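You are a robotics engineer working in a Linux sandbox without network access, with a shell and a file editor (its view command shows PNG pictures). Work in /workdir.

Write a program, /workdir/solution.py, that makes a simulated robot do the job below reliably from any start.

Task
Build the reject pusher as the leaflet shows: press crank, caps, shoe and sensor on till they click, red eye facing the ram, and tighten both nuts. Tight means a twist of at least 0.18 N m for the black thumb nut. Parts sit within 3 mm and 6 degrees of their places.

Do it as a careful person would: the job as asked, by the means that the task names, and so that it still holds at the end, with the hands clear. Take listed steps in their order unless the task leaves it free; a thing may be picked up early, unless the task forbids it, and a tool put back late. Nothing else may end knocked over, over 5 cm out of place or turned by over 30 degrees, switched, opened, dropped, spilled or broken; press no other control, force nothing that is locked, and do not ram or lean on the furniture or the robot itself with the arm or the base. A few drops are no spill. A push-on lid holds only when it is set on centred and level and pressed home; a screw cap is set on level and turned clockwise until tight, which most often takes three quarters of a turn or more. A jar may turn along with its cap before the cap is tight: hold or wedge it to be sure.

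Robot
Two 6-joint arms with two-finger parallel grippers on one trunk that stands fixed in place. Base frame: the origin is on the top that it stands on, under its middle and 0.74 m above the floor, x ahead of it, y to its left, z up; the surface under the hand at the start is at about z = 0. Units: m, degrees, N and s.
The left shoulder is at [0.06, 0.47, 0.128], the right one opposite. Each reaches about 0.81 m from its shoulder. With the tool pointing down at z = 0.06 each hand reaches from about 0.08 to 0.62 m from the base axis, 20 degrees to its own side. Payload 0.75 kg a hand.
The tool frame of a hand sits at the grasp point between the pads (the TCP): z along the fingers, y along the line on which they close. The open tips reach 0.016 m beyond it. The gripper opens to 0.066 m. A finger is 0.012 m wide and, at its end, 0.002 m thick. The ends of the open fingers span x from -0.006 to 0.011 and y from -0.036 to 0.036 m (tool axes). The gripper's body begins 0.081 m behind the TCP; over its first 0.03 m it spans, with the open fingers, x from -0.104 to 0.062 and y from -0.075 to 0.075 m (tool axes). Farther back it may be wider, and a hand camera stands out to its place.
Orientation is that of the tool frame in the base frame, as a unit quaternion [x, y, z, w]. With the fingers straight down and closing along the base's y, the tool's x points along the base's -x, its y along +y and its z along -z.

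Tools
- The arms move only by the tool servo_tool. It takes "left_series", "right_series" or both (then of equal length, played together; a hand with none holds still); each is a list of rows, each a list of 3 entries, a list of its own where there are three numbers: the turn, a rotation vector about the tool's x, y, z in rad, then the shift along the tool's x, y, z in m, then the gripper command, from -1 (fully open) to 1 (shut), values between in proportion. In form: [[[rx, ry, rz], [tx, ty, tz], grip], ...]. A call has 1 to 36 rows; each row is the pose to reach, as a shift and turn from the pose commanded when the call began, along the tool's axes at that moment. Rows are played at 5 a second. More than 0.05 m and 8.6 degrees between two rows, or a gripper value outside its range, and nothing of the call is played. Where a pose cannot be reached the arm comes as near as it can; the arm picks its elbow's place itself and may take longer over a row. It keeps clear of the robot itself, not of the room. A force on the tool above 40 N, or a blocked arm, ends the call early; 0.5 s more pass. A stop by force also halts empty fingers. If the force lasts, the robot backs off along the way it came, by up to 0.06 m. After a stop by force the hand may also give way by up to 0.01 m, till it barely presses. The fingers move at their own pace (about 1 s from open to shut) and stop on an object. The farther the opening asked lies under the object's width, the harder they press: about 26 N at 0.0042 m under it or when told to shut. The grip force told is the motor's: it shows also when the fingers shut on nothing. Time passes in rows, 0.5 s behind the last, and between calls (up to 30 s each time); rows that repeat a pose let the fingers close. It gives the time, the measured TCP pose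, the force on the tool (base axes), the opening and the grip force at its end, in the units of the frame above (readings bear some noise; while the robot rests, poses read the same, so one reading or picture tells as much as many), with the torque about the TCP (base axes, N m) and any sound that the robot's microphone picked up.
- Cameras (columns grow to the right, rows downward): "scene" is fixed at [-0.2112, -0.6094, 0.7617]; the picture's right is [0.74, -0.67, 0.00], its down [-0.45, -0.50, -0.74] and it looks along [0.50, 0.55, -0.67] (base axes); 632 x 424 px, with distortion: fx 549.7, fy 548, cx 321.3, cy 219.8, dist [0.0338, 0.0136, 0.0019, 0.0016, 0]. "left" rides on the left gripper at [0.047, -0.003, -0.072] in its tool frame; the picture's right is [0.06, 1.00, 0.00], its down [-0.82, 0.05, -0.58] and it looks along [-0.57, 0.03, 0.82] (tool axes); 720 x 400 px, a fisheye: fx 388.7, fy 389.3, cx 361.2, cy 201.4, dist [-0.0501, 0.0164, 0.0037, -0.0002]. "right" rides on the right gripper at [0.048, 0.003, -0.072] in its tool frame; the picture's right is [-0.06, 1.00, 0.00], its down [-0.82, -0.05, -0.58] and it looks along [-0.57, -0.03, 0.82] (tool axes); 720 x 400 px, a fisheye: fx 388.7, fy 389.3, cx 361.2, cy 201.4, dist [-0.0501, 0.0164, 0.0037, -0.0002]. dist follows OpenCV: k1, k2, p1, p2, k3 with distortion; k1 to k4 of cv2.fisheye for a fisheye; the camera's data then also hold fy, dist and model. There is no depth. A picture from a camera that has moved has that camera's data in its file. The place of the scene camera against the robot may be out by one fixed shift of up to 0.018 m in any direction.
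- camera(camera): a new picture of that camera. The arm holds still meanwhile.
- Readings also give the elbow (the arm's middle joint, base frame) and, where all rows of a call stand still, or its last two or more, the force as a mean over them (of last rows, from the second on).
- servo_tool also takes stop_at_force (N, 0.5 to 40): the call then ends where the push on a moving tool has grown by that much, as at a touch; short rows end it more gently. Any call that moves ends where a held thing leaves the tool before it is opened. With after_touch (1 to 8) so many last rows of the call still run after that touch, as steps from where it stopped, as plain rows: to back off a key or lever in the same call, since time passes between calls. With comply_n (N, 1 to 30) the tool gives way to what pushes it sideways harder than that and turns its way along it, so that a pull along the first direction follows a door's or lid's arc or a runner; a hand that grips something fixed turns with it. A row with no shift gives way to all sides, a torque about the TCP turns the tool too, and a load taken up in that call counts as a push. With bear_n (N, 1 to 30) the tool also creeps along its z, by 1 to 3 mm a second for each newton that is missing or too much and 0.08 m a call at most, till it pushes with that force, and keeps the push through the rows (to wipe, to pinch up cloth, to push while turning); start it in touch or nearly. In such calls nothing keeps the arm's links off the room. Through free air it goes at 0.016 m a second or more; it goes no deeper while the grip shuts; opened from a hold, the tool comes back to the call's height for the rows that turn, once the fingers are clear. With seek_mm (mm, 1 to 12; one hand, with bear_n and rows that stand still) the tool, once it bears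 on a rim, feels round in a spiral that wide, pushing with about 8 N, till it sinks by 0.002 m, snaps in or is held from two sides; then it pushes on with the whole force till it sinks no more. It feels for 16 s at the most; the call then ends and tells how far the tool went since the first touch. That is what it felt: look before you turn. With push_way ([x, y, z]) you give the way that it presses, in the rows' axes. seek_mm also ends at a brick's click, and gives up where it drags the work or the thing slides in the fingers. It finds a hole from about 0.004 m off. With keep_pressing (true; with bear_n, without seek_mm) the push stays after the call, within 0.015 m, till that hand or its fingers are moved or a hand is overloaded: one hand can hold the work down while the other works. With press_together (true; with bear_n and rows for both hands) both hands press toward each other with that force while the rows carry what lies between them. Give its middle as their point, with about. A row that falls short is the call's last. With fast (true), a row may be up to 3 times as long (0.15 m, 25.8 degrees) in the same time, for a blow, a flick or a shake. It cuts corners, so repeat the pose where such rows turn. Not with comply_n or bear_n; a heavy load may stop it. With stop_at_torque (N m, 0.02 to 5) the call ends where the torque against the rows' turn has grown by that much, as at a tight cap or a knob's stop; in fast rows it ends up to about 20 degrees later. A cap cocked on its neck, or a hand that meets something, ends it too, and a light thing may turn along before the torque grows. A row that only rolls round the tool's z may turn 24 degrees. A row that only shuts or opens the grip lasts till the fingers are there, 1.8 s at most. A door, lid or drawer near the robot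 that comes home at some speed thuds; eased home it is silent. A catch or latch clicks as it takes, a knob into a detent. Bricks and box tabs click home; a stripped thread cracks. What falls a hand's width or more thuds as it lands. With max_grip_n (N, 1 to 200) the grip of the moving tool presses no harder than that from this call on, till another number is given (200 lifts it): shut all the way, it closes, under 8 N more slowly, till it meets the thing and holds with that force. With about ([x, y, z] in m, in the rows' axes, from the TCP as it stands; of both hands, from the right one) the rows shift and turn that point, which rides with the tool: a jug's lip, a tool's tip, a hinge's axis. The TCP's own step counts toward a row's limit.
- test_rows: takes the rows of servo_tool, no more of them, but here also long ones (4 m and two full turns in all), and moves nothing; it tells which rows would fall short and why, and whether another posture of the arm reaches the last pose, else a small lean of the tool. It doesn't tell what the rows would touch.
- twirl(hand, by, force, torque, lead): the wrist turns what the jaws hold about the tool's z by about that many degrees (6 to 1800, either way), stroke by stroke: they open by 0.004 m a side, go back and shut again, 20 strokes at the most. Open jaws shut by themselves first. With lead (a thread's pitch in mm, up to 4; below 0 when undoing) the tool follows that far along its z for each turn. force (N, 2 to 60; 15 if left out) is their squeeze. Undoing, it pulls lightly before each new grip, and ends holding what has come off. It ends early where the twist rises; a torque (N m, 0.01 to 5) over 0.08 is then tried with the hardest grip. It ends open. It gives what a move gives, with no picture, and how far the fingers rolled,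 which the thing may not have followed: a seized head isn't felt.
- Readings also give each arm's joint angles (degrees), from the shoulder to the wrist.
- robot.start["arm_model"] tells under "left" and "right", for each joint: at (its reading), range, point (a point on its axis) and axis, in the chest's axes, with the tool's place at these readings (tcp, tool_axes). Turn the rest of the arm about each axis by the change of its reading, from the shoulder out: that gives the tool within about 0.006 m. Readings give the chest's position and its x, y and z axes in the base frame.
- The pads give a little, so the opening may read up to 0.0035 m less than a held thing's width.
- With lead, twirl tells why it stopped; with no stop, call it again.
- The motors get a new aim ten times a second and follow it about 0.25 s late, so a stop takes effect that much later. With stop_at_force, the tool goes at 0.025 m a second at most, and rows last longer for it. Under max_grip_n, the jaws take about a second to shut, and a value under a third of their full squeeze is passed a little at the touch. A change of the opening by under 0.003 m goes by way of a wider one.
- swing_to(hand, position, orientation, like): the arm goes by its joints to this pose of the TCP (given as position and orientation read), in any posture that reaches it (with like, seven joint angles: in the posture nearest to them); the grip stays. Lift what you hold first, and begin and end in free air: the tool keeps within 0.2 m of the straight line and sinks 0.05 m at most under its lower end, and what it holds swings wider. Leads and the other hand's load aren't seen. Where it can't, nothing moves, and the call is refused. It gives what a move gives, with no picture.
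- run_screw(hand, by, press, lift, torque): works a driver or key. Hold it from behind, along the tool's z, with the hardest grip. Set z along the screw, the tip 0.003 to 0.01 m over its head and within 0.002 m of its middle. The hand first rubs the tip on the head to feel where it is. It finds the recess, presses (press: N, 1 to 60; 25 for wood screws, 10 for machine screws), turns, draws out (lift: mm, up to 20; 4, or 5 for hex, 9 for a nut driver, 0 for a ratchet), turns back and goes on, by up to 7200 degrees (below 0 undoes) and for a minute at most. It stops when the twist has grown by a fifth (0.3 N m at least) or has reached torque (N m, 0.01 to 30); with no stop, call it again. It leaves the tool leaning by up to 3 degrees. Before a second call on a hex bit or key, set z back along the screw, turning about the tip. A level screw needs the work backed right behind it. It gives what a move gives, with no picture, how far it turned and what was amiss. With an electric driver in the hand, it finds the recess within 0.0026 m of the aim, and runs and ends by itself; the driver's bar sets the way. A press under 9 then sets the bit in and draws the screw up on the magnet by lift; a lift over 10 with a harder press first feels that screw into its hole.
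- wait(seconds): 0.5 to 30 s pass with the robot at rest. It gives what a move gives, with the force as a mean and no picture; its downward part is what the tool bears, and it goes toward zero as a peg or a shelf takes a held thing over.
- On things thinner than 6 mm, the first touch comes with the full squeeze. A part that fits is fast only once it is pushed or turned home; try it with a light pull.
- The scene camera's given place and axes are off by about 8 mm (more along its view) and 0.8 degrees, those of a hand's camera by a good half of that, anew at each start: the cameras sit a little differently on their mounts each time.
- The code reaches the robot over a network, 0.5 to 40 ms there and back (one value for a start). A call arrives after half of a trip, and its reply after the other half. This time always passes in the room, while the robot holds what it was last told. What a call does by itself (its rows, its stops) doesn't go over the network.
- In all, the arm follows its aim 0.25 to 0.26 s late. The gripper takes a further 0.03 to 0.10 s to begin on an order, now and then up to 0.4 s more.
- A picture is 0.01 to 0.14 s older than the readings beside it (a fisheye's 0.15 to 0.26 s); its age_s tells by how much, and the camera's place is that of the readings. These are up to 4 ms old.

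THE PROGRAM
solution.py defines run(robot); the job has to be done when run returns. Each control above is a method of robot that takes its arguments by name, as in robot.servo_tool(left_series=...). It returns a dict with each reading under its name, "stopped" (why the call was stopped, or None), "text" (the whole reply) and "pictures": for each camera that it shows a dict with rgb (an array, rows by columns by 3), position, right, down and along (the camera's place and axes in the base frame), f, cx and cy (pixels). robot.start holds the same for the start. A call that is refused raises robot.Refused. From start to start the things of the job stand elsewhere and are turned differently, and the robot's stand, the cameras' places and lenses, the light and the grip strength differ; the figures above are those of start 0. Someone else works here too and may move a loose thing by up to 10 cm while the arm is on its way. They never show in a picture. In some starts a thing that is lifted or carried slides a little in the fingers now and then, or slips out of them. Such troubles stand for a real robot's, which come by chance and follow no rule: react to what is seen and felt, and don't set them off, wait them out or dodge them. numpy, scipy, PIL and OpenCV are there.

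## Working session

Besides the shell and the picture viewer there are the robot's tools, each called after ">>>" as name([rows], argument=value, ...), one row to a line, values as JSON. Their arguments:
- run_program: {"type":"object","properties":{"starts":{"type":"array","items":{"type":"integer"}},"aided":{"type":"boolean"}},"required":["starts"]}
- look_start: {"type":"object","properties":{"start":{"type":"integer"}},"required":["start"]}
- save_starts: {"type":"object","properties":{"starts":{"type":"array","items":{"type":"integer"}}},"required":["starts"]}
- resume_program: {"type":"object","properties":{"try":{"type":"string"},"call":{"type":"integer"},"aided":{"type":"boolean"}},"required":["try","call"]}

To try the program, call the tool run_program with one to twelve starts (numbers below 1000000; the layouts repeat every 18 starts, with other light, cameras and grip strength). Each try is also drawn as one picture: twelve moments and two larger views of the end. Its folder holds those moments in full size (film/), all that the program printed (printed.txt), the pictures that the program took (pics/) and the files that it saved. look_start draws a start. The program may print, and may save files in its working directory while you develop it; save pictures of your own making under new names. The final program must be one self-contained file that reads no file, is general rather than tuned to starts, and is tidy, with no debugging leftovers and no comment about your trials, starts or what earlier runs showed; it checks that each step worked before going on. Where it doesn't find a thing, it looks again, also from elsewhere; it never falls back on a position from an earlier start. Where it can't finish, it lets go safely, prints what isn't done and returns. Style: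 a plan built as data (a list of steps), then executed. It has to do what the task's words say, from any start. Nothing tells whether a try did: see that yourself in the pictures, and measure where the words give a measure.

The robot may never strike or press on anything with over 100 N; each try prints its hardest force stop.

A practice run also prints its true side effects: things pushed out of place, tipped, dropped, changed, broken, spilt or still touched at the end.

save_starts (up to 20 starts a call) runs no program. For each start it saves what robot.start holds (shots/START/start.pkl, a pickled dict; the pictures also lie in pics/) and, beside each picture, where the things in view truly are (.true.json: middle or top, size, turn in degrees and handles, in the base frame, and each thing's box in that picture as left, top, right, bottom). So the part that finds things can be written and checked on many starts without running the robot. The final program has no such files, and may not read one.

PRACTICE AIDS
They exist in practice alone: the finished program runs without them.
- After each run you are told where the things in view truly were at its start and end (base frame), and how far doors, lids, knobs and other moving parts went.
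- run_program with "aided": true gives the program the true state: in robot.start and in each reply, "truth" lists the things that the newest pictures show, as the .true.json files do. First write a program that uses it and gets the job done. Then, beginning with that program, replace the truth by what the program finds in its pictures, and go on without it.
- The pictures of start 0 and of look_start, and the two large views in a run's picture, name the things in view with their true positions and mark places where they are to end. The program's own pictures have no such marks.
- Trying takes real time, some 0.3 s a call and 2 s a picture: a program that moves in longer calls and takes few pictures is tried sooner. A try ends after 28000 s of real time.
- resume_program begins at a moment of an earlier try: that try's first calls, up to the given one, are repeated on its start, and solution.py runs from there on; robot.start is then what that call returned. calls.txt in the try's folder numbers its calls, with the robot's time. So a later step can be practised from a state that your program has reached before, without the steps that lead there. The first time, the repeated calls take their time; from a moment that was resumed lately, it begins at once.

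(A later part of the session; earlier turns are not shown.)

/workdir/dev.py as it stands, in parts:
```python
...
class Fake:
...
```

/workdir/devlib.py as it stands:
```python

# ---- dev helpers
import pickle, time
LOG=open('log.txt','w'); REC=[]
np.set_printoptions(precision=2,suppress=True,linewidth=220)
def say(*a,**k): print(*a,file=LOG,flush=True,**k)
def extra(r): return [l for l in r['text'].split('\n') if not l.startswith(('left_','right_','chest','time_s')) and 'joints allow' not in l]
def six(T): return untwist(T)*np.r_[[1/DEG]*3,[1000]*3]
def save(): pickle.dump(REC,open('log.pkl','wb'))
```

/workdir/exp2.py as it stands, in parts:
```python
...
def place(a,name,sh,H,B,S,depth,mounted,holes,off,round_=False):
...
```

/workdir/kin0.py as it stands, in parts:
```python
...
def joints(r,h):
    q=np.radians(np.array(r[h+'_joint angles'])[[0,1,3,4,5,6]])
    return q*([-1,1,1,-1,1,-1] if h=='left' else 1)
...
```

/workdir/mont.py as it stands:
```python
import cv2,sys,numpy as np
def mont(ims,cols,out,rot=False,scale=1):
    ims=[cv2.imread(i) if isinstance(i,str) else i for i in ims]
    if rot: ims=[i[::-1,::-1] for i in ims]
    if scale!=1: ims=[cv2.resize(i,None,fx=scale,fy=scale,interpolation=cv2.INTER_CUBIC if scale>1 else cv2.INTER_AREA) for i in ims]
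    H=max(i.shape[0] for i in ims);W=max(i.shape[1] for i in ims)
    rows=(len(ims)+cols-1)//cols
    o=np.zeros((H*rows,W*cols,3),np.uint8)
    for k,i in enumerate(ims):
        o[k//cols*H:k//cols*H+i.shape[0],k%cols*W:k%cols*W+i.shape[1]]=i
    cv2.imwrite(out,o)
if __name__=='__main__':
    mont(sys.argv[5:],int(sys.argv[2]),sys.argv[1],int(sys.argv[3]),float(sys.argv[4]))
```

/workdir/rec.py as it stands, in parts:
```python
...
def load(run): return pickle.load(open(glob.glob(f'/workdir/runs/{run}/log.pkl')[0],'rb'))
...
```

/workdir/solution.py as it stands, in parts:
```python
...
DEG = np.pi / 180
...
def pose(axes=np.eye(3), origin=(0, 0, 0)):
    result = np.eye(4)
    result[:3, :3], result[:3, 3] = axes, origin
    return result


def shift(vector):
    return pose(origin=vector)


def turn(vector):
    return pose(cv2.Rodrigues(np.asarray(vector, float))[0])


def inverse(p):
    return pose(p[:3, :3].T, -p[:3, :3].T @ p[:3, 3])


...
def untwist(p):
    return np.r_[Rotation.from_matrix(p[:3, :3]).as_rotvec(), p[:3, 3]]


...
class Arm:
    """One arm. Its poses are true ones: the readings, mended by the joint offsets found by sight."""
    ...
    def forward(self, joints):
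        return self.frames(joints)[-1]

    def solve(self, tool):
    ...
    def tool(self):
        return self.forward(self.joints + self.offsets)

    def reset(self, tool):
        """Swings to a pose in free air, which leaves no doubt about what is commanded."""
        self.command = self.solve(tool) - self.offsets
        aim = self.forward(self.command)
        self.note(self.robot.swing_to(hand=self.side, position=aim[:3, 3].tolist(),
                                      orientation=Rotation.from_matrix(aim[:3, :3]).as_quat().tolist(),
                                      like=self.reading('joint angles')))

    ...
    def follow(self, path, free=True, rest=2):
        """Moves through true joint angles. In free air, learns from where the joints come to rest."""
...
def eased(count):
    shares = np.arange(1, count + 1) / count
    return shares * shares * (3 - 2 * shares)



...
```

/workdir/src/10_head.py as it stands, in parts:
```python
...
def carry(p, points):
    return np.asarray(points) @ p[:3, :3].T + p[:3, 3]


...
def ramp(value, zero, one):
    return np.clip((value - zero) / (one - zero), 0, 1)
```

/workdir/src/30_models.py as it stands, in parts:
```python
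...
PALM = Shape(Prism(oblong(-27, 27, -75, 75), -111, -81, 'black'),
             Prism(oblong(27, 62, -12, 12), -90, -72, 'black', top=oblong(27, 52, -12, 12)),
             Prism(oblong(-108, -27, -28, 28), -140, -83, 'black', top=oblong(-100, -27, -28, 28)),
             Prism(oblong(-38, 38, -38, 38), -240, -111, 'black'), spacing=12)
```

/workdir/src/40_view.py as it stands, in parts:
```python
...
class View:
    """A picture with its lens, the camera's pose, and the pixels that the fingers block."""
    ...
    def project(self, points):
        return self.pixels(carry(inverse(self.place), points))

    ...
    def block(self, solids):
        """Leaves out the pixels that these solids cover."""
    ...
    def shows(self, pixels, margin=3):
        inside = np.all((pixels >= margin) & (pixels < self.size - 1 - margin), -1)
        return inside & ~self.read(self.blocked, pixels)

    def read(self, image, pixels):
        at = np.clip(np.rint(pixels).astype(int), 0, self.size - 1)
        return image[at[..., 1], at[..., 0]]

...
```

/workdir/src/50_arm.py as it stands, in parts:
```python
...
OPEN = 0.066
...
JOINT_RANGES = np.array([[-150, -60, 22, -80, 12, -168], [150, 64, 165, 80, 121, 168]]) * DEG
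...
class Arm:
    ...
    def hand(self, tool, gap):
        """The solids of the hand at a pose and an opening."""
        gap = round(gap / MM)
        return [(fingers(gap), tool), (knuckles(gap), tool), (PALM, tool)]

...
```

```bash
cd /workdir; cat > exp5.py <<'E'
DOWN=pose(np.diag([-1.,1,-1]))
SURVEY=((.27,.30,120,5),(.20,.30,60,5),(.34,.36,60,20),(.32,.32,0,15),(.24,.16,-30,15),(.27,.30,-60,5),(.20,.20,-90,10),(.22,.20,-130,10),(.22,.22,-180,20),(.27,.42,-100,15))
def jm(a,T):
    q0,q=a.joints+a.offsets,a.solve(T)
    n=int(1.4*max(norm(a.tool[:3,3]-T[:3,3])/0.04,norm(untwist(inverse(a.tool)@T)[:3])/(8*DEG),abs(q-q0).max()/(12*DEG)))+1
    a.follow([q0+(q-q0)*s for s in eased(n)])
def snap(a,tag):
    r=a.robot.camera(camera=a.side); p=r['pictures'][a.side]
    REC.append(dict(tag=tag,side=a.side,joints=a.joints,gap=a.gap,truth=r['truth'],pic={k:v for k,v in p.items() if k!='rgb'}))
def run(robot):
    try: go(robot)
    except Exception:
        import traceback; say(traceback.format_exc()[-600:])
    save()
def go(robot):
    t=[t for t in robot.start['truth'] if 'pusher base' in t['name']][0]; B=t['centre']
    arms=[Arm(robot,s) for s in ('left','right')]
    for a in arms: a.reset(shift([0.28,0.35*a.sign,0.26])@DOWN)
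    for a in arms:
        for x,y,yaw,p in SURVEY:
            jm(a,shift([x,y*a.sign,.26])@turn(Z*yaw*a.sign*DEG)@turn(Y*p*DEG)@DOWN); snap(a,'survey')
    for a in arms:
        for yaw,pitch,x,y,z in ((-150,20,0,.03,.15),(-70,15,0,.04,.14),(0,20,-.01,0,.16),(60,20,-.02,.01,.15)):
            jm(a,shift([B[0]+x,B[1]+y*a.sign,z])@turn(Z*yaw*a.sign*DEG)@turn(Y*pitch*DEG)@DOWN); snap(a,'cal')
        jm(a,shift([0.28,0.35*a.sign,0.26])@DOWN)
E
cat src/*.py devlib.py exp5.py > solution.py
```

```text
(no output)
```

>>> run_program(starts=[1,21,5,24,9,12,13,15,16,20,32,35], aided=true)

```text
start 1: the program ran to its end; ended at 11 s after 5 calls; force stops 0; side effects: none; picture: runs/014_start1/film.png
truly, at the start (base frame, m): pusher base with its motor middle [0.226, -0.003, 0.034], turned -87.0 degrees; green ram middle [0.118, 0.27, 0.023], turned 128.0 degrees; purple link middle [0.277, 0.243, 0.019], turned -98.0 degrees; white bridge middle [0.352, 0.022, 0.005], turned 143.0 degrees; pink crank disc middle [0.364, 0.269, 0.014], turned -120.0 degrees; yellow pin cap middle [0.175, -0.19, 0.015], turned 40.0 degrees; yellow pin cap middle [0.267, -0.414, 0.007], turned 20.0 degrees; black thumb nut middle [0.317, -0.414, 0.012], turned 5.0 degrees; black thumb nut middle [0.371, -0.215, 0.008], turned 83.0 degrees; pink pusher shoe middle [0.188, -0.367, 0.018], turned 134.0 degrees; blue sensor middle [0.229, 0.341, 0.024], turned -61.0 degrees; left parts board of the reject pusher middle [0.243, 0.295, 0.008], turned -98.0 degrees; leaflet middle [0.539, -0.084, 0.133], turned -97.0 degrees; right parts board of the reject pusher middle [0.252, -0.29, 0.004], turned -94.0 degrees
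truly, at the end (base frame, m): pusher base with its motor middle [0.226, -0.003, 0.034], turned -87.0 degrees; green ram middle [0.118, 0.27, 0.023], turned 128.0 degrees; purple link middle [0.277, 0.243, 0.019], turned -98.0 degrees; white bridge middle [0.352, 0.022, 0.005], turned 143.0 degrees; pink crank disc middle [0.364, 0.269, 0.014], turned -120.0 degrees; yellow pin cap middle [0.175, -0.19, 0.015], turned 40.0 degrees; yellow pin cap middle [0.267, -0.414, 0.007], turned 20.0 degrees; black thumb nut middle [0.317, -0.414, 0.012], turned 5.0 degrees; black thumb nut middle [0.371, -0.215, 0.008], turned 83.0 degrees; pink pusher shoe middle [0.188, -0.367, 0.018], turned 134.0 degrees; blue sensor middle [0.229, 0.341, 0.024], turned -61.0 degrees; left parts board of the reject pusher middle [0.243, 0.295, 0.008], turned -98.0 degrees; right parts board of the reject pusher middle [0.252, -0.29, 0.004], turned -94.0 degrees; leaflet middle [0.539, -0.084, 0.133], turned -97.0 degrees

start 21: the program ran to its end; ended at 12 s after 5 calls; force stops 0; side effects: none; picture: runs/014_start21/film.png
truly, at the start (base frame, m): pusher base with its motor middle [0.213, -0.016, 0.034], turned -90.0 degrees; green ram middle [0.085, 0.203, 0.024], turned -169.0 degrees; purple link middle [0.235, 0.222, 0.019], turned -98.0 degrees; white bridge middle [0.413, -0.346, 0.005], turned -142.0 degrees; pink crank disc middle [0.176, 0.333, 0.022], turned -86.0 degrees; yellow pin cap middle [0.074, -0.316, 0.007], turned 95.0 degrees; yellow pin cap middle [0.163, -0.343, 0.015], turned 83.0 degrees; black thumb nut middle [0.307, -0.188, 0.011], turned 156.0 degrees; black thumb nut middle [0.08, -0.269, 0.008], turned 114.0 degrees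; pink pusher shoe middle [0.219, -0.21, 0.018], turned 50.0 degrees; blue sensor middle [0.199, 0.205, 0.024], turned -107.0 degrees; leaflet middle [0.479, 0.066, 0.133], turned -78.0 degrees; left parts board of the reject pusher middle [0.202, 0.275, 0.008], turned -98.0 degrees; right parts board of the reject pusher middle [0.223, -0.301, 0.004], turned -90.0 degrees
truly, at the end (base frame, m): pusher base with its motor middle [0.213, -0.016, 0.034], turned -90.0 degrees; green ram middle [0.085, 0.203, 0.024], turned -169.0 degrees; purple link middle [0.235, 0.222, 0.019], turned -98.0 degrees; white bridge middle [0.413, -0.346, 0.005], turned -142.0 degrees; pink crank disc middle [0.176, 0.333, 0.022], turned -86.0 degrees; yellow pin cap middle [0.074, -0.316, 0.007], turned 95.0 degrees; yellow pin cap middle [0.163, -0.343, 0.015], turned 83.0 degrees; black thumb nut middle [0.307, -0.188, 0.011], turned 156.0 degrees; black thumb nut middle [0.08, -0.269, 0.008], turned 114.0 degrees; pink pusher shoe middle [0.219, -0.21, 0.018], turned 50.0 degrees; blue sensor middle [0.199, 0.205, 0.024], turned -107.0 degrees; left parts board of the reject pusher middle [0.202, 0.275, 0.008], turned -98.0 degrees; right parts board of the reject pusher middle [0.223, -0.301, 0.004], turned -90.0 degrees; leaflet middle [0.479, 0.066, 0.133], turned -78.0 degrees

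start 5: the program ran to its end; ended at 106 s after 60 calls; force stops 0; side effects: none; picture: runs/014_start5/film.png
truly, at the start (base frame, m): pusher base with its motor middle [0.281, 0.029, 0.034], turned -82.0 degrees; green ram middle [0.313, 0.432, 0.025], turned 64.0 degrees; purple link middle [0.309, 0.269, 0.019], turned -93.0 degrees; white bridge middle [0.126, -0.112, 0.005], turned 26.0 degrees; pink crank disc middle [0.071, 0.308, 0.014], turned -77.0 degrees; yellow pin cap middle [0.401, -0.145, 0.009], turned 161.0 degrees; yellow pin cap middle [0.362, -0.329, 0.007], turned -167.0 degrees; black thumb nut middle [0.468, -0.236, 0.008], turned -42.0 degrees; black thumb nut middle [0.053, -0.206, 0.008], turned -74.0 degrees; pink pusher shoe middle [0.215, -0.208, 0.018], turned -166.0 degrees; blue sensor middle [0.143, 0.145, 0.016], turned 1.0 degrees; leaflet middle [0.522, 0.045, 0.133], turned -90.0 degrees; left parts board of the reject pusher middle [0.272, 0.32, 0.008], turned -93.0 degrees; right parts board of the reject pusher middle [0.263, -0.246, 0.004], turned -90.0 degrees
truly, at the end (base frame, m): pusher base with its motor middle [0.281, 0.029, 0.034], turned -82.0 degrees; green ram middle [0.313, 0.432, 0.025], turned 64.0 degrees; purple link middle [0.309, 0.269, 0.019], turned -93.0 degrees; white bridge middle [0.126, -0.112, 0.005], turned 26.0 degrees; pink crank disc middle [0.071, 0.308, 0.014], turned -77.0 degrees; yellow pin cap middle [0.401, -0.145, 0.009], turned 161.0 degrees; yellow pin cap middle [0.362, -0.329, 0.007], turned -167.0 degrees; black thumb nut middle [0.468, -0.236, 0.008], turned -42.0 degrees; black thumb nut middle [0.053, -0.206, 0.008], turned -74.0 degrees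; pink pusher shoe middle [0.215, -0.208, 0.018], turned -166.0 degrees; blue sensor middle [0.143, 0.145, 0.016], turned 1.0 degrees; left parts board of the reject pusher middle [0.272, 0.32, 0.008], turned -93.0 degrees; right parts board of the reject pusher middle [0.263, -0.246, 0.004], turned -90.0 degrees; leaflet middle [0.522, 0.045, 0.133], turned -90.0 degrees

start 24: the program ran to its end; ended at 105 s after 60 calls; force stops 0; side effects: none; picture: runs/014_start24/film.png
truly, at the start (base frame, m): pusher base with its motor middle [0.303, 0.038, 0.034], turned -91.0 degrees; green ram middle [0.375, 0.4, 0.023], turned -119.0 degrees; purple link middle [0.303, 0.266, 0.019], turned -90.0 degrees; white bridge middle [0.294, -0.205, 0.013], turned -8.0 degrees; pink crank disc middle [0.264, 0.465, 0.014], turned -116.0 degrees; yellow pin cap middle [0.326, -0.329, 0.015], turned 179.0 degrees; yellow pin cap middle [0.22, -0.401, 0.007], turned -20.0 degrees; black thumb nut middle [0.259, -0.34, 0.016], turned -149.0 degrees; black thumb nut middle [0.17, -0.011, 0.008], turned 53.0 degrees; pink pusher shoe middle [0.393, -0.236, 0.01], turned 144.0 degrees; blue sensor middle [0.379, 0.223, 0.01], turned -12.0 degrees; left parts board of the reject pusher middle [0.263, 0.314, 0.008], turned -90.0 degrees; leaflet middle [0.55, 0.038, 0.133], turned -80.0 degrees; right parts board of the reject pusher middle [0.248, -0.24, 0.004], turned -82.0 degrees
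truly, at the end (base frame, m): pusher base with its motor middle [0.303, 0.038, 0.034], turned -91.0 degrees; green ram middle [0.375, 0.4, 0.023], turned -119.0 degrees; purple link middle [0.303, 0.266, 0.019], turned -90.0 degrees; white bridge middle [0.294, -0.205, 0.013], turned -8.0 degrees; pink crank disc middle [0.264, 0.465, 0.014], turned -116.0 degrees; yellow pin cap middle [0.326, -0.329, 0.015], turned 179.0 degrees; yellow pin cap middle [0.22, -0.401, 0.007], turned -20.0 degrees; black thumb nut middle [0.259, -0.34, 0.016], turned -149.0 degrees; black thumb nut middle [0.17, -0.011, 0.008], turned 53.0 degrees; pink pusher shoe middle [0.393, -0.236, 0.01], turned 144.0 degrees; blue sensor middle [0.379, 0.223, 0.01], turned -12.0 degrees; left parts board of the reject pusher middle [0.263, 0.314, 0.008], turned -90.0 degrees; right parts board of the reject pusher middle [0.248, -0.24, 0.004], turned -82.0 degrees; leaflet middle [0.55, 0.038, 0.133], turned -80.0 degrees

start 9: the program ran to its end; ended at 105 s after 60 calls; force stops 0; side effects: none; picture: runs/014_start9/film.png
truly, at the start (base frame, m): pusher base with its motor middle [0.236, 0.034, 0.034], turned 34.0 degrees; green ram middle [0.133, 0.303, 0.023], turned 160.0 degrees; purple link middle [0.303, 0.266, 0.019], turned -90.0 degrees; white bridge middle [0.171, -0.338, 0.012], turned 2.0 degrees; pink crank disc middle [0.436, 0.3, 0.014], turned -84.0 degrees; yellow pin cap middle [0.252, -0.348, 0.009], turned 171.0 degrees; yellow pin cap middle [0.298, -0.387, 0.007], turned -128.0 degrees; black thumb nut middle [0.437, -0.305, 0.008], turned -49.0 degrees; black thumb nut middle [0.224, -0.411, 0.008], turned 8.0 degrees; pink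 pusher shoe middle [0.141, -0.208, 0.014], turned 141.0 degrees; blue sensor middle [0.179, 0.392, 0.024], turned -113.0 degrees; left parts board of the reject pusher middle [0.263, 0.314, 0.008], turned -90.0 degrees; right parts board of the reject pusher middle [0.25, -0.231, 0.004], turned -96.0 degrees; leaflet middle [0.54, -0.043, 0.133], turned -79.0 degrees
truly, at the end (base frame, m): pusher base with its motor middle [0.236, 0.034, 0.034], turned 34.0 degrees; green ram middle [0.133, 0.303, 0.023], turned 160.0 degrees; purple link middle [0.303, 0.266, 0.019], turned -90.0 degrees; white bridge middle [0.171, -0.338, 0.012], turned 2.0 degrees; pink crank disc middle [0.436, 0.3, 0.014], turned -84.0 degrees; yellow pin cap middle [0.252, -0.348, 0.009], turned 171.0 degrees; yellow pin cap middle [0.298, -0.387, 0.007], turned -128.0 degrees; black thumb nut middle [0.437, -0.305, 0.008], turned -49.0 degrees; black thumb nut middle [0.224, -0.411, 0.008], turned 8.0 degrees; pink pusher shoe middle [0.141, -0.208, 0.014], turned 141.0 degrees; blue sensor middle [0.179, 0.392, 0.024], turned -113.0 degrees; left parts board of the reject pusher middle [0.263, 0.314, 0.008], turned -90.0 degrees; right parts board of the reject pusher middle [0.25, -0.231, 0.004], turned -96.0 degrees; leaflet middle [0.54, -0.043, 0.133], turned -79.0 degrees

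start 12: the program ran to its end; ended at 104 s after 60 calls; force stops 0; side effects: none; picture: runs/014_start12/film.png
truly, at the start (base frame, m): pusher base with its motor middle [0.224, 0.031, 0.034], turned 28.0 degrees; green ram middle [0.326, 0.489, 0.018], turned 5.0 degrees; purple link middle [0.303, 0.266, 0.019], turned -90.0 degrees; white bridge middle [0.17, -0.375, 0.005], turned -88.0 degrees; pink crank disc middle [0.172, 0.311, 0.021], turned 83.0 degrees; yellow pin cap middle [0.174, -0.119, 0.007], turned 68.0 degrees; yellow pin cap middle [0.192, -0.316, 0.015], turned -55.0 degrees; black thumb nut middle [0.242, -0.236, 0.016], turned -63.0 degrees; black thumb nut middle [0.134, -0.285, 0.008], turned 79.0 degrees; pink pusher shoe middle [0.345, -0.181, 0.018], turned 172.0 degrees; blue sensor middle [0.393, 0.367, 0.016], turned 88.0 degrees; right parts board of the reject pusher middle [0.263, -0.246, 0.004], turned -90.0 degrees; leaflet middle [0.547, 0.104, 0.133], turned -105.0 degrees; left parts board of the reject pusher middle [0.263, 0.314, 0.008], turned -90.0 degrees
truly, at the end (base frame, m): pusher base with its motor middle [0.224, 0.031, 0.034], turned 28.0 degrees; green ram middle [0.326, 0.489, 0.018], turned 5.0 degrees; purple link middle [0.303, 0.266, 0.019], turned -90.0 degrees; white bridge middle [0.17, -0.375, 0.005], turned -88.0 degrees; pink crank disc middle [0.172, 0.311, 0.021], turned 83.0 degrees; yellow pin cap middle [0.174, -0.119, 0.007], turned 68.0 degrees; yellow pin cap middle [0.192, -0.316, 0.015], turned -55.0 degrees; black thumb nut middle [0.242, -0.236, 0.016], turned -63.0 degrees; black thumb nut middle [0.134, -0.285, 0.008], turned 79.0 degrees; pink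 pusher shoe middle [0.345, -0.181, 0.018], turned 172.0 degrees; blue sensor middle [0.393, 0.367, 0.016], turned 88.0 degrees; left parts board of the reject pusher middle [0.263, 0.314, 0.008], turned -90.0 degrees; right parts board of the reject pusher middle [0.263, -0.246, 0.004], turned -90.0 degrees; leaflet middle [0.547, 0.104, 0.133], turned -105.0 degrees

start 13: the program ran to its end; ended at 105 s after 60 calls; force stops 0; side effects: none; picture: runs/014_start13/film.png
truly, at the start (base frame, m): pusher base with its motor middle [0.277, 0.017, 0.034], turned -90.0 degrees; green ram middle [0.132, 0.28, 0.024], turned -35.0 degrees; purple link middle [0.287, 0.278, 0.019], turned -88.0 degrees; white bridge middle [0.075, -0.191, 0.005], turned -141.0 degrees; pink crank disc middle [0.521, 0.377, 0.014], turned -135.0 degrees; yellow pin cap middle [0.304, -0.387, 0.007], turned -140.0 degrees; yellow pin cap middle [0.423, -0.257, 0.007], turned -6.0 degrees; black thumb nut middle [0.245, -0.403, 0.008], turned 11.0 degrees; black thumb nut middle [0.163, -0.283, 0.008], turned -90.0 degrees; pink pusher shoe middle [0.105, -0.073, 0.01], turned -124.0 degrees; leaflet middle [0.514, 0.018, 0.133], turned -100.0 degrees; right parts board of the reject pusher middle [0.263, -0.246, 0.004], turned -90.0 degrees; left parts board of the reject pusher middle [0.245, 0.325, 0.008], turned -88.0 degrees
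truly, at the end (base frame, m): pusher base with its motor middle [0.277, 0.017, 0.034], turned -90.0 degrees; green ram middle [0.132, 0.28, 0.024], turned -35.0 degrees; purple link middle [0.287, 0.278, 0.019], turned -88.0 degrees; white bridge middle [0.075, -0.191, 0.005], turned -141.0 degrees; pink crank disc middle [0.521, 0.377, 0.014], turned -135.0 degrees; yellow pin cap middle [0.304, -0.387, 0.007], turned -140.0 degrees; yellow pin cap middle [0.423, -0.257, 0.007], turned -6.0 degrees; black thumb nut middle [0.245, -0.403, 0.008], turned 11.0 degrees; black thumb nut middle [0.163, -0.283, 0.008], turned -90.0 degrees; pink pusher shoe middle [0.105, -0.073, 0.01], turned -124.0 degrees; blue sensor middle [0.084, 0.058, 0.016], turned -109.0 degrees; left parts board of the reject pusher middle [0.245, 0.325, 0.008], turned -88.0 degrees; right parts board of the reject pusher middle [0.263, -0.246, 0.004], turned -90.0 degrees; leaflet middle [0.514, 0.018, 0.133], turned -100.0 degrees

start 15: the program ran to its end; ended at 12 s after 5 calls; force stops 0; side effects: none; picture: runs/014_start15/film.png
truly, at the start (base frame, m): pusher base with its motor middle [0.263, -0.016, 0.034], turned -90.0 degrees; green ram middle [0.164, 0.14, 0.016], turned -2.0 degrees; purple link middle [0.304, 0.225, 0.019], turned -90.0 degrees; white bridge middle [0.31, -0.213, 0.013], turned 71.0 degrees; pink crank disc middle [0.024, 0.192, 0.014], turned -140.0 degrees; yellow pin cap middle [0.404, -0.366, 0.007], turned -131.0 degrees; yellow pin cap middle [0.166, -0.235, 0.01], turned -86.0 degrees; black thumb nut middle [0.302, -0.467, 0.008], turned 98.0 degrees; black thumb nut middle [0.058, -0.263, 0.008], turned 46.0 degrees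; pink pusher shoe middle [0.231, -0.443, 0.01], turned 122.0 degrees; blue sensor middle [0.07, 0.264, 0.016], turned 3.0 degrees; left parts board of the reject pusher middle [0.263, 0.272, 0.008], turned -90.0 degrees; leaflet middle [0.524, -0.086, 0.133], turned -98.0 degrees; right parts board of the reject pusher middle [0.257, -0.305, 0.004], turned -93.0 degrees
truly, at the end (base frame, m): pusher base with its motor middle [0.263, -0.016, 0.034], turned -90.0 degrees; green ram middle [0.164, 0.14, 0.016], turned -2.0 degrees; purple link middle [0.304, 0.225, 0.019], turned -90.0 degrees; white bridge middle [0.31, -0.213, 0.013], turned 71.0 degrees; pink crank disc middle [0.024, 0.192, 0.014], turned -140.0 degrees; yellow pin cap middle [0.404, -0.366, 0.007], turned -131.0 degrees; yellow pin cap middle [0.166, -0.235, 0.01], turned -86.0 degrees; black thumb nut middle [0.302, -0.467, 0.008], turned 98.0 degrees; black thumb nut middle [0.058, -0.263, 0.008], turned 46.0 degrees; pink pusher shoe middle [0.231, -0.443, 0.01], turned 122.0 degrees; blue sensor middle [0.07, 0.264, 0.016], turned 3.0 degrees; right parts board of the reject pusher middle [0.257, -0.305, 0.004], turned -93.0 degrees; left parts board of the reject pusher middle [0.263, 0.272, 0.008], turned -90.0 degrees; leaflet middle [0.524, -0.086, 0.133], turned -98.0 degrees

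start 16: the program ran to its end; ended at 12 s after 5 calls; force stops 0; side effects: none; picture: runs/014_start16/film.png
truly, at the start (base frame, m): pusher base with its motor middle [0.149, -0.014, 0.034], turned 79.0 degrees; green ram middle [0.034, 0.199, 0.018], turned 18.0 degrees; purple link middle [0.303, 0.216, 0.019], turned -90.0 degrees; white bridge middle [0.173, -0.227, 0.011], turned 180.0 degrees; pink crank disc middle [0.111, 0.333, 0.014], turned 95.0 degrees; yellow pin cap middle [0.368, -0.272, 0.007], turned 152.0 degrees; yellow pin cap middle [0.376, -0.161, 0.007], turned -66.0 degrees; black thumb nut middle [0.372, 0.021, 0.008], turned -118.0 degrees; black thumb nut middle [0.244, -0.459, 0.008], turned 82.0 degrees; pink pusher shoe middle [0.356, -0.365, 0.016], turned -78.0 degrees; blue sensor middle [0.219, 0.439, 0.016], turned 154.0 degrees; leaflet middle [0.507, -0.07, 0.133], turned -90.0 degrees; left parts board of the reject pusher middle [0.263, 0.264, 0.008], turned -90.0 degrees; right parts board of the reject pusher middle [0.263, -0.296, 0.004], turned -90.0 degrees
truly, at the end (base frame, m): pusher base with its motor middle [0.149, -0.014, 0.034], turned 79.0 degrees; green ram middle [0.034, 0.199, 0.018], turned 18.0 degrees; purple link middle [0.303, 0.216, 0.019], turned -90.0 degrees; white bridge middle [0.173, -0.227, 0.011], turned 180.0 degrees; pink crank disc middle [0.111, 0.333, 0.014], turned 95.0 degrees; yellow pin cap middle [0.368, -0.272, 0.007], turned 152.0 degrees; yellow pin cap middle [0.376, -0.161, 0.007], turned -66.0 degrees; black thumb nut middle [0.372, 0.021, 0.008], turned -118.0 degrees; black thumb nut middle [0.244, -0.459, 0.008], turned 82.0 degrees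; pink pusher shoe middle [0.356, -0.365, 0.016], turned -78.0 degrees; blue sensor middle [0.219, 0.439, 0.016], turned 154.0 degrees; right parts board of the reject pusher middle [0.263, -0.296, 0.004], turned -90.0 degrees; left parts board of the reject pusher middle [0.263, 0.264, 0.008], turned -90.0 degrees; leaflet middle [0.507, -0.07, 0.133], turned -90.0 degrees

start 20: the program ran to its end; ended at 107 s after 60 calls; force stops 0; side effects: none; picture: runs/014_start20/film.png
truly, at the start (base frame, m): pusher base with its motor middle [0.255, 0.02, 0.034], turned -87.0 degrees; green ram middle [0.389, 0.311, 0.018], turned -82.0 degrees; purple link middle [0.303, 0.266, 0.019], turned -90.0 degrees; white bridge middle [0.335, -0.419, 0.005], turned -104.0 degrees; pink crank disc middle [0.283, 0.493, 0.014], turned 100.0 degrees; yellow pin cap middle [0.15, -0.085, 0.007], turned -80.0 degrees; yellow pin cap middle [0.035, -0.248, 0.007], turned 33.0 degrees; black thumb nut middle [0.232, -0.409, 0.008], turned 28.0 degrees; black thumb nut middle [0.357, -0.093, 0.008], turned 80.0 degrees; pink pusher shoe middle [0.216, -0.286, 0.018], turned 27.0 degrees; blue sensor middle [0.257, 0.249, 0.024], turned 56.0 degrees; leaflet middle [0.517, 0.013, 0.133], turned -91.0 degrees; right parts board of the reject pusher middle [0.263, -0.246, 0.004], turned -90.0 degrees; left parts board of the reject pusher middle [0.263, 0.314, 0.008], turned -90.0 degrees
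truly, at the end (base frame, m): pusher base with its motor middle [0.255, 0.02, 0.034], turned -87.0 degrees; green ram middle [0.389, 0.311, 0.018], turned -82.0 degrees; purple link middle [0.303, 0.266, 0.019], turned -90.0 degrees; white bridge middle [0.335, -0.419, 0.005], turned -104.0 degrees; pink crank disc middle [0.283, 0.493, 0.014], turned 100.0 degrees; yellow pin cap middle [0.15, -0.085, 0.007], turned -80.0 degrees; yellow pin cap middle [0.035, -0.248, 0.007], turned 33.0 degrees; black thumb nut middle [0.232, -0.409, 0.008], turned 28.0 degrees; black thumb nut middle [0.357, -0.093, 0.008], turned 80.0 degrees; pink pusher shoe middle [0.216, -0.286, 0.018], turned 27.0 degrees; blue sensor middle [0.257, 0.249, 0.024], turned 56.0 degrees; left parts board of the reject pusher middle [0.263, 0.314, 0.008], turned -90.0 degrees; right parts board of the reject pusher middle [0.263, -0.246, 0.004], turned -90.0 degrees

start 32: the program ran to its end; ended at 12 s after 5 calls; force stops 0; side effects: none; picture: runs/014_start32/film.png
truly, at the start (base frame, m): pusher base with its motor middle [0.285, -0.019, 0.034], turned -78.0 degrees; purple link middle [0.303, 0.216, 0.019], turned -90.0 degrees; white bridge middle [0.18, -0.232, 0.013], turned 59.0 degrees; pink crank disc middle [0.137, 0.186, 0.014], turned -110.0 degrees; yellow pin cap middle [0.435, -0.33, 0.007], turned 29.0 degrees; yellow pin cap middle [0.194, -0.313, 0.015], turned -27.0 degrees; black thumb nut middle [0.076, -0.146, 0.008], turned -170.0 degrees; black thumb nut middle [0.323, -0.327, 0.016], turned 166.0 degrees; pink pusher shoe middle [0.268, -0.47, 0.01], turned -125.0 degrees; blue sensor middle [0.29, 0.381, 0.016], turned -106.0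 degrees; leaflet middle [0.529, 0.033, 0.133], turned -77.0 degrees; left parts board of the reject pusher middle [0.263, 0.264, 0.008], turned -90.0 degrees; right parts board of the reject pusher middle [0.263, -0.296, 0.004], turned -90.0 degrees
truly, at the end (base frame, m): pusher base with its motor middle [0.285, -0.019, 0.034], turned -78.0 degrees; green ram middle [0.051, 0.264, 0.018], turned -83.0 degrees; purple link middle [0.303, 0.216, 0.019], turned -90.0 degrees; white bridge middle [0.18, -0.232, 0.013], turned 59.0 degrees; pink crank disc middle [0.137, 0.186, 0.014], turned -110.0 degrees; yellow pin cap middle [0.435, -0.33, 0.007], turned 29.0 degrees; yellow pin cap middle [0.194, -0.313, 0.015], turned -27.0 degrees; black thumb nut middle [0.076, -0.146, 0.008], turned -170.0 degrees; black thumb nut middle [0.323, -0.327, 0.016], turned 166.0 degrees; pink pusher shoe middle [0.268, -0.47, 0.01], turned -125.0 degrees; blue sensor middle [0.29, 0.381, 0.016], turned -106.0 degrees; right parts board of the reject pusher middle [0.263, -0.296, 0.004], turned -90.0 degrees; left parts board of the reject pusher middle [0.263, 0.264, 0.008], turned -90.0 degrees; leaflet middle [0.529, 0.033, 0.133], turned -77.0 degrees

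start 35: the program ran to its end; ended at 106 s after 60 calls; force stops 0; side effects: none; picture: runs/014_start35/film.png
truly, at the start (base frame, m): pusher base with its motor middle [0.272, 0.042, 0.034], turned -90.0 degrees; green ram middle [0.026, 0.301, 0.018], turned 53.0 degrees; purple link middle [0.303, 0.266, 0.019], turned -90.0 degrees; white bridge middle [0.381, -0.178, 0.005], turned -179.0 degrees; pink crank disc middle [0.253, 0.489, 0.014], turned -177.0 degrees; yellow pin cap middle [0.38, -0.058, 0.007], turned 162.0 degrees; yellow pin cap middle [0.288, -0.245, 0.015], turned 149.0 degrees; black thumb nut middle [0.095, -0.32, 0.008], turned 46.0 degrees; black thumb nut middle [0.248, -0.405, 0.008], turned -168.0 degrees; pink pusher shoe middle [0.114, -0.052, 0.01], turned 171.0 degrees; blue sensor middle [0.186, 0.115, 0.016], turned -6.0 degrees; left parts board of the reject pusher middle [0.263, 0.314, 0.008], turned -90.0 degrees; leaflet middle [0.539, 0.093, 0.133], turned -90.0 degrees; right parts board of the reject pusher middle [0.263, -0.246, 0.004], turned -90.0 degrees
truly, at the end (base frame, m): pusher base with its motor middle [0.272, 0.042, 0.034], turned -90.0 degrees; green ram middle [0.026, 0.301, 0.018], turned 53.0 degrees; purple link middle [0.303, 0.266, 0.019], turned -90.0 degrees; white bridge middle [0.381, -0.178, 0.005], turned -179.0 degrees; pink crank disc middle [0.253, 0.489, 0.014], turned -177.0 degrees; yellow pin cap middle [0.38, -0.058, 0.007], turned 162.0 degrees; yellow pin cap middle [0.288, -0.245, 0.015], turned 149.0 degrees; black thumb nut middle [0.095, -0.32, 0.008], turned 46.0 degrees; black thumb nut middle [0.248, -0.405, 0.008], turned -168.0 degrees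; pink pusher shoe middle [0.114, -0.052, 0.01], turned 171.0 degrees; blue sensor middle [0.186, 0.115, 0.016], turned -6.0 degrees; left parts board of the reject pusher middle [0.263, 0.314, 0.008], turned -90.0 degrees; right parts board of the reject pusher middle [0.263, -0.246, 0.004], turned -90.0 degrees; leaflet middle [0.539, 0.093, 0.133], turned -90.0 degrees
```

```bash
cd /workdir; cat runs/013_*/log.txt; ls runs/013_start1/pics | wc -l; du -sh runs; df -h . | tail -1
```

```text
0
718M	runs
/dev/vda        252G  2.3G   79G   3% /cat: 'runs/013_*/log.txt': No such file or directory
ls: cannot access 'runs/013_start1/pics': No such file or directory
```

```bash
cd /workdir; cat runs/014_start1/log.txt; cut -c1-200 runs/014_start1/calls.txt; cat runs/014_start15/log.txt | tail -3; cat > t.py <<'E'
from dev import *
for s in (1,15,16,21,32,5,9,13):
    st=pickle.load(open(f'shots/{s}/start.pkl','rb')); m=st['arm_model']
    print(s,st['chest position'] if 'chest position' in st else [k for k in st], [ (side,[j['point'] for j in m[side]['joints']][:2]) if 'joints' in m[side] else str(m[side])[:200] for side in ('left','right')])
st=pickle.load(open('shots/0/start.pkl','rb')); a=Arm(Fake(st),'left')
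DOWN=pose(np.diag([-1.,1,-1]))
for x,y,yaw,p in ((.27,.30,120,5),(.20,.30,60,5)): print(a.solve(shift([x,y,.26])@turn(Z*yaw*DEG)@turn(Y*p*DEG)@DOWN)/DEG)
E
python t.py
```

```text
(robot)
         ~~^^^^^^^
  File "solution.py", line 689, in go
    jm(a,shift([x,y*a.sign,.26])@turn(Z*yaw*a.sign*DEG)@turn(Y*p*DEG)@DOWN); snap(a,'survey')
    ~~^^^^^^^^^^^^^^^^^^^^^^^^^^^^^^^^^^^^^^^^^^^^^^^^^^^^^^^^^^^^^^^^^^^^^
  File "solution.py", line 674, in jm
    a.follow([q0+(q-q0)*s for s in eased(n)])
    ~~~~~~~~^^^^^^^^^^^^^^^^^^^^^^^^^^^^^^^^^
  File "solution.py", line 603, in follow
    text = self.play(commands + commands[-1:] * rest)
  File "solution.py", line 592, in play
    raise Setback(f'the {self.side} arm was held up')
<run_path>.Setback: the left arm was held up

1 1.3 s swing_to
2 2.8 s swing_to
3 9.0 s servo_tool
4 9.0 s camera
5 11.5 s servo_tool
    raise Setback(f'the {self.side} arm was held up')
<run_path>.Setback: the left arm was held up

1 [-0.0, -0.0001, 0.128] ["{'at': [50.6, 9.68, 0.0, 78.96, 0.0, 92.12, 50.45], 'range': [[-175.0, 175.0], [-104.0, 70.0], [0.0, 0.0], [2.0, 178.0], [-175.0, 175.0], [-105.0, 126.0], [-175.0, 175.0]], 'point': [[0.06, 0.47, -0.0", "{'at': [51.47, 15.72, 0.0, 64.81, 0.0, 100.19, 51.34], 'range': [[-175.0, 175.0], [-104.0, 70.0], [0.0, 0.0], [2.0, 178.0], [-175.0, 175.0], [-105.0, 126.0], [-175.0, 175.0]], 'point': [[0.06, -0.47, "]
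15 [-0.0001, 0.0, 0.1281] ["{'at': [50.22, 7.93, 0.0, 76.45, 0.07, 96.27, 50.18], 'range': [[-175.0, 175.0], [-104.0, 70.0], [0.0, 0.0], [2.0, 178.0], [-175.0, 175.0], [-105.0, 126.0], [-175.0, 175.0]], 'point': [[0.06, 0.47, -0", "{'at': [61.38, 23.9, 0.0, 54.18, 0.03, 102.8, 61.32], 'range': [[-175.0, 175.0], [-104.0, 70.0], [0.0, 0.0], [2.0, 178.0], [-175.0, 175.0], [-105.0, 126.0], [-175.0, 175.0]], 'point': [[0.06, -0.47, -"]
16 [-0.0002, -0.0, 0.1277] ["{'at': [48.83, -4.37, 0.0, 74.39, -0.08, 110.51, 48.71], 'range': [[-175.0, 175.0], [-104.0, 70.0], [0.0, 0.0], [2.0, 178.0], [-175.0, 175.0], [-105.0, 126.0], [-175.0, 175.0]], 'point': [[0.06, 0.47,", "{'at': [62.76, 32.42, 0.0, 44.04, 0.05, 104.29, 62.6], 'range': [[-175.0, 175.0], [-104.0, 70.0], [0.0, 0.0], [2.0, 178.0], [-175.0, 175.0], [-105.0, 126.0], [-175.0, 175.0]], 'point': [[0.06, -0.47, "]
21 [-0.0, -0.0002, 0.1279] ["{'at': [41.53, 11.14, 0.0, 77.09, -0.04, 92.41, 41.51], 'range': [[-175.0, 175.0], [-104.0, 70.0], [0.0, 0.0], [2.0, 178.0], [-175.0, 175.0], [-105.0, 126.0], [-175.0, 175.0]], 'point': [[0.06, 0.47, ", "{'at': [53.83, 27.19, 0.0, 52.97, 0.0, 100.67, 53.68], 'range': [[-175.0, 175.0], [-104.0, 70.0], [0.0, 0.0], [2.0, 178.0], [-175.0, 175.0], [-105.0, 126.0], [-175.0, 175.0]], 'point': [[0.06, -0.47, "]
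32 [0.0001, -0.0, 0.128] ["{'at': [51.76, 16.36, 0.0, 69.84, 0.02, 94.63, 51.71], 'range': [[-175.0, 175.0], [-104.0, 70.0], [0.0, 0.0], [2.0, 178.0], [-175.0, 175.0], [-105.0, 126.0], [-175.0, 175.0]], 'point': [[0.06, 0.47, -", "{'at': [52.44, 19.72, 0.0, 64.72, -0.04, 96.25, 52.34], 'range': [[-175.0, 175.0], [-104.0, 70.0], [0.0, 0.0], [2.0, 178.0], [-175.0, 175.0], [-105.0, 126.0], [-175.0, 175.0]], 'point': [[0.06, -0.47,"]
5 [0.0001, 0.0001, 0.1279] ["{'at': [41.76, 12.25, 0.0, 75.73, -0.02, 92.85, 41.65], 'range': [[-175.0, 175.0], [-104.0, 70.0], [0.0, 0.0], [2.0, 178.0], [-175.0, 175.0], [-105.0, 126.0], [-175.0, 175.0]], 'point': [[0.06, 0.47, ", "{'at': [52.95, 22.08, 0.0, 61.08, -0.04, 97.47, 52.8], 'range': [[-175.0, 175.0], [-104.0, 70.0], [0.0, 0.0], [2.0, 178.0], [-175.0, 175.0], [-105.0, 126.0], [-175.0, 175.0]], 'point': [[0.06, -0.47, "]
9 [-0.0001, 0.0, 0.128] ["{'at': [50.89, 11.79, 0.0, 76.13, 0.0, 92.86, 50.84], 'range': [[-175.0, 175.0], [-104.0, 70.0], [0.0, 0.0], [2.0, 178.0], [-175.0, 175.0], [-105.0, 126.0], [-175.0, 175.0]], 'point': [[0.06, 0.47, -0", "{'at': [60.46, 19.17, 0.0, 53.84, 0.06, 107.79, 60.34], 'range': [[-175.0, 175.0], [-104.0, 70.0], [0.0, 0.0], [2.0, 178.0], [-175.0, 175.0], [-105.0, 126.0], [-175.0, 175.0]], 'point': [[0.06, -0.47,"]
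13 [0.0001, -0.0, 0.1281] ["{'at': [51.2, 13.16, 0.0, 74.25, 0.06, 93.24, 51.07], 'range': [[-175.0, 175.0], [-104.0, 70.0], [0.0, 0.0], [2.0, 178.0], [-175.0, 175.0], [-105.0, 126.0], [-175.0, 175.0]], 'point': [[0.06, 0.47, -0", "{'at': [54.18, 28.91, 0.0, 50.18, -0.04, 101.63, 54.15], 'range': [[-175.0, 175.0], [-104.0, 70.0], [0.0, 0.0], [2.0, 178.0], [-175.0, 175.0], [-105.0, 126.0], [-175.0, 175.0]], 'point': [[0.06, -0.47"]
[ -37.58  -19.62  104.2    -1.9    90.8  -157.69]
[ -46.17  -26.98  109.98   -4.82   95.59 -106.7 ]
```

```bash
cd /workdir; cat > exp6.py <<'E'
def run(robot):
    say(robot.start['stopped'], robot.start['text'])
E
cat src/*.py devlib.py exp6.py > solution.py
```

```text
(no output)
```

>>> resume_program(try="014_start1", call=5)

```text
start 1: the program ran to its end; ended at 11 s after 0 calls; force stops 0; side effects: none; picture: runs/015_start1/film.png
truly, at the start (base frame, m): pusher base with its motor middle [0.226, -0.003, 0.034], turned -87.0 degrees; green ram middle [0.118, 0.27, 0.023], turned 128.0 degrees; purple link middle [0.277, 0.243, 0.019], turned -98.0 degrees; white bridge middle [0.352, 0.022, 0.005], turned 143.0 degrees; pink crank disc middle [0.364, 0.269, 0.014], turned -120.0 degrees; yellow pin cap middle [0.175, -0.19, 0.015], turned 40.0 degrees; yellow pin cap middle [0.267, -0.414, 0.007], turned 20.0 degrees; black thumb nut middle [0.317, -0.414, 0.012], turned 5.0 degrees; black thumb nut middle [0.371, -0.215, 0.008], turned 83.0 degrees; pink pusher shoe middle [0.188, -0.367, 0.018], turned 134.0 degrees; blue sensor middle [0.229, 0.341, 0.024], turned -61.0 degrees; left parts board of the reject pusher middle [0.243, 0.295, 0.008], turned -98.0 degrees; leaflet middle [0.539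, -0.084, 0.133], turned -97.0 degrees; right parts board of the reject pusher middle [0.252, -0.29, 0.004], turned -94.0 degrees
truly, at the end (base frame, m): pusher base with its motor middle [0.226, -0.003, 0.034], turned -87.0 degrees; green ram middle [0.118, 0.27, 0.023], turned 128.0 degrees; purple link middle [0.277, 0.243, 0.019], turned -98.0 degrees; white bridge middle [0.352, 0.022, 0.005], turned 143.0 degrees; pink crank disc middle [0.364, 0.269, 0.014], turned -120.0 degrees; yellow pin cap middle [0.175, -0.19, 0.015], turned 40.0 degrees; yellow pin cap middle [0.267, -0.414, 0.007], turned 20.0 degrees; black thumb nut middle [0.317, -0.414, 0.012], turned 5.0 degrees; black thumb nut middle [0.371, -0.215, 0.008], turned 83.0 degrees; pink pusher shoe middle [0.188, -0.367, 0.018], turned 134.0 degrees; blue sensor middle [0.229, 0.341, 0.024], turned -61.0 degrees; left parts board of the reject pusher middle [0.243, 0.295, 0.008], turned -98.0 degrees; right parts board of the reject pusher middle [0.252, -0.29, 0.004], turned -94.0 degrees; leaflet middle [0.539, -0.084, 0.133], turned -97.0 degrees
```

```bash
cd /workdir; cat runs/015_*/log.txt
```

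```text
stopped in row 10 (left hand): the arm was blocked (upper arm on something outside); the commanded pose is now the measured one time_s: 11.5
left_position: [0.2252, 0.3008, 0.2555]
left_orientation: [-0.631, 0.775, -0.018, -0.03]
left_wrist_force: [0.3, 3.9, -4.7]
left_torque: [-0.25, -0.12, -0.02]
left_gripper_width: 0.066
left_gripper_force: 0.1
left_joint angles: [42.5, -24.0, 0.0, 108.6, 3.8, 93.9, 121.1]
left_elbow: [0.01, 0.5161, 0.4261]
right_position: [0.2813, -0.3489, 0.2544]
right_orientation: [-0.001, 1.0, -0.006, -0.009]
right_wrist_force: [-1.3, 1.0, -0.8]
right_torque: [0.04, -0.25, -0.01]
right_gripper_width: 0.066
right_gripper_force: 0.0
right_joint angles: [28.8, -19.2, 0.0, 104.8, -0.1, 95.7, 28.6]
right_elbow: [0.0229, -0.49, 0.4311]
left joints allow a turn about the tool's z of: [290.0, -50.0]
the left upper arm leant on something, up to 48 N
chest position: [-0.0, -0.0001, 0.128]
chest axes: [[1.0, 0.0, 0.0], [0.0, 1.0, 0.0], [0.0, 0.0, 1.0]]
hardest press of base, trunk or arm so far: 48 N
stops so far: 1
stopped in row 10 (left hand): the arm was blocked (upper arm on something outside); the commanded pose is now the measured one
```

```bash
cd /workdir
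python - <<'E'
s=open('t.py').read()
E
cat > t.py <<'E'
from dev import *
st=pickle.load(open('shots/0/start.pkl','rb')); a=Arm(Fake(st),'left')
DOWN=pose(np.diag([-1.,1,-1]))
v=View(st['pictures']['left'],a.mount); v.block(a.hand(pose(),OPEN)[:2]); v.blocked=cv2.dilate(v.blocked.astype(np.uint8),np.ones((25,25)))>0
gx,gy=np.meshgrid(np.arange(-.06,.57,.02),np.arange(-.1,.55,.02),indexing='ij')
P=np.dstack([gx,gy,gx*0+.01]); W=(np.hypot(gx-.06,gy-.47)>.12)&(np.hypot(gx,gy)>.08)&((gx<.42)|(gy>.12))&((gx>.04)|(gy>.05))
W=W*np.where(gy<0,.5,1)
C=[]
for (x,y),yaw,p in product(((.34,.40),(.36,.28),(.28,.20),(.18,.15)),range(-180,180,15),(0,20)):
    T=shift([x,y,.25])@turn(Z*yaw*DEG)@turn(Y*p*DEG)@DOWN; q=a.solve(T)
    if (q<JOINT_RANGES[0]+.1).any() or (q>JOINT_RANGES[1]-.1).any() or .3*np.sin(q[1])*np.sin(q[0])>.035 or carry(T,PALM.points)[:,1].max()>.53: continue
    v.place=T@a.mount; d=P-v.place[:3,3]; r=norm(d,axis=2)
    C.append(((x,y,yaw,p),q,v.shows(v.project(P),14)*ramp(r,.62,.42)))
print(len(C)); Q=np.array([c[2] for c in C])
def obj(s): return ((np.minimum(s,1)*2+np.minimum(s,2)+.4*np.minimum(s,3))*W).sum((-1,-2))/W.sum()/5.2
rng=np.random.default_rng(0)
for n in (8,9):
    best=None
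    for rep in range(12):
        S=list(rng.choice(len(C),n))
        for it in range(5):
            for k in range(n):
                S[k]=obj(Q[S].sum(0)-Q[S[k]]+Q).argmax()
        o=obj(Q[S].sum(0))
        if best is None or o>best[0]: best=(o,list(S))
    print(n,best[0],sorted([(C[i][0],int(C[i][1][5]/DEG)) for i in best[1]],key=lambda c:c[1]))
    if n==9:
        s=Q[best[1]].sum(0)
        for r,w in zip(s[::-2],W[::-2]): print(''.join(str(int(c+.3)) if k else ' ' for c,k in zip(r[::-1],w[::-1])))
E
python t.py
```

```text
150
8 0.9656098157087708 [((0.28, 0.2, 60, 0), -110), ((0.36, 0.28, 15, 20), -43), ((0.28, 0.2, -30, 20), -19), ((0.36, 0.28, -30, 0), -2), ((0.28, 0.2, -75, 0), 24), ((0.18, 0.15, 165, 0), 125), ((0.28, 0.2, -180, 0), 129), ((0.28, 0.2, 150, 0), 159)]
9 0.9800377459665631 [((0.28, 0.2, 60, 0), -110), ((0.28, 0.2, 15, 0), -65), ((0.34, 0.4, 15, 20), -25), ((0.36, 0.28, -30, 0), -2), ((0.28, 0.2, -75, 0), 24), ((0.28, 0.2, -165, 0), 114), ((0.18, 0.15, 165, 0), 125), ((0.28, 0.2, 165, 0), 144), ((0.28, 0.2, 150, 0), 159)]
2223332221223333333332           
2222233322233333333332           
2333233344433333334332           
3333344344433433334323           
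333233334343333435554322322223322
223344433334234555554333333333332
111444444445444355544555554433221
344455544455555456443333333333222
222334433346554443444454333333222
333233333434555544444433333333211
2      33444445444455443333443332
         333334444444334333223322
          33334444444333333322222
          23444444444433       11
         223323333223332         
0      11233323333223332         
```

```bash
cd /workdir; python - <<'E'
s=open('exp5.py').read()
import re
s=re.sub(r"SURVEY=.*","SURVEY=[(x,y,w,0) for (x,y),W in {(0.34,0.39):(-60,15),(0.28,0.20):(100,60,15,-30,-85,-140,-175,-210),(0.18,0.15):(-195,-50)}.items() for w in W]",s)
s=s.replace("shift([0.28,0.35*a.sign,0.26])","shift([0.34,0.39*a.sign,0.25])").replace("y*a.sign,.26])","y*a.sign,.25])")
s=s.replace("snap(a,'survey')\n","snap(a,'survey')\n        jm(a,shift([0.34,0.39*a.sign,0.25])@DOWN)\n")
s+='''    a=arms[0]
    if B[0]<.24:
      for q1 in (-35,-60,-90,-115):
        def q(q2): return np.array([q1,q2,100,0,80-q2,0])*DEG
        jm(a,a.forward(q(-4)))
        for q2 in np.arange(-5,-36,-1.):
            try: t=a.follow([q(q2)],False)
            except Setback: t='leant'
            if 'leant' in t or a.joints[1]-q(q2)[1]>.7*DEG: break
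        say(q1,q2,a.joints/DEG,.47+.3*np.sin(a.joints[0])*np.sin(a.joints[1]),extra(a.reply))
        jm(a,a.forward(q(-4)))
'''
open('exp5.py','w').write(s)
E
cat src/*.py devlib.py exp5.py > solution.py
```

```text
(no output)
```

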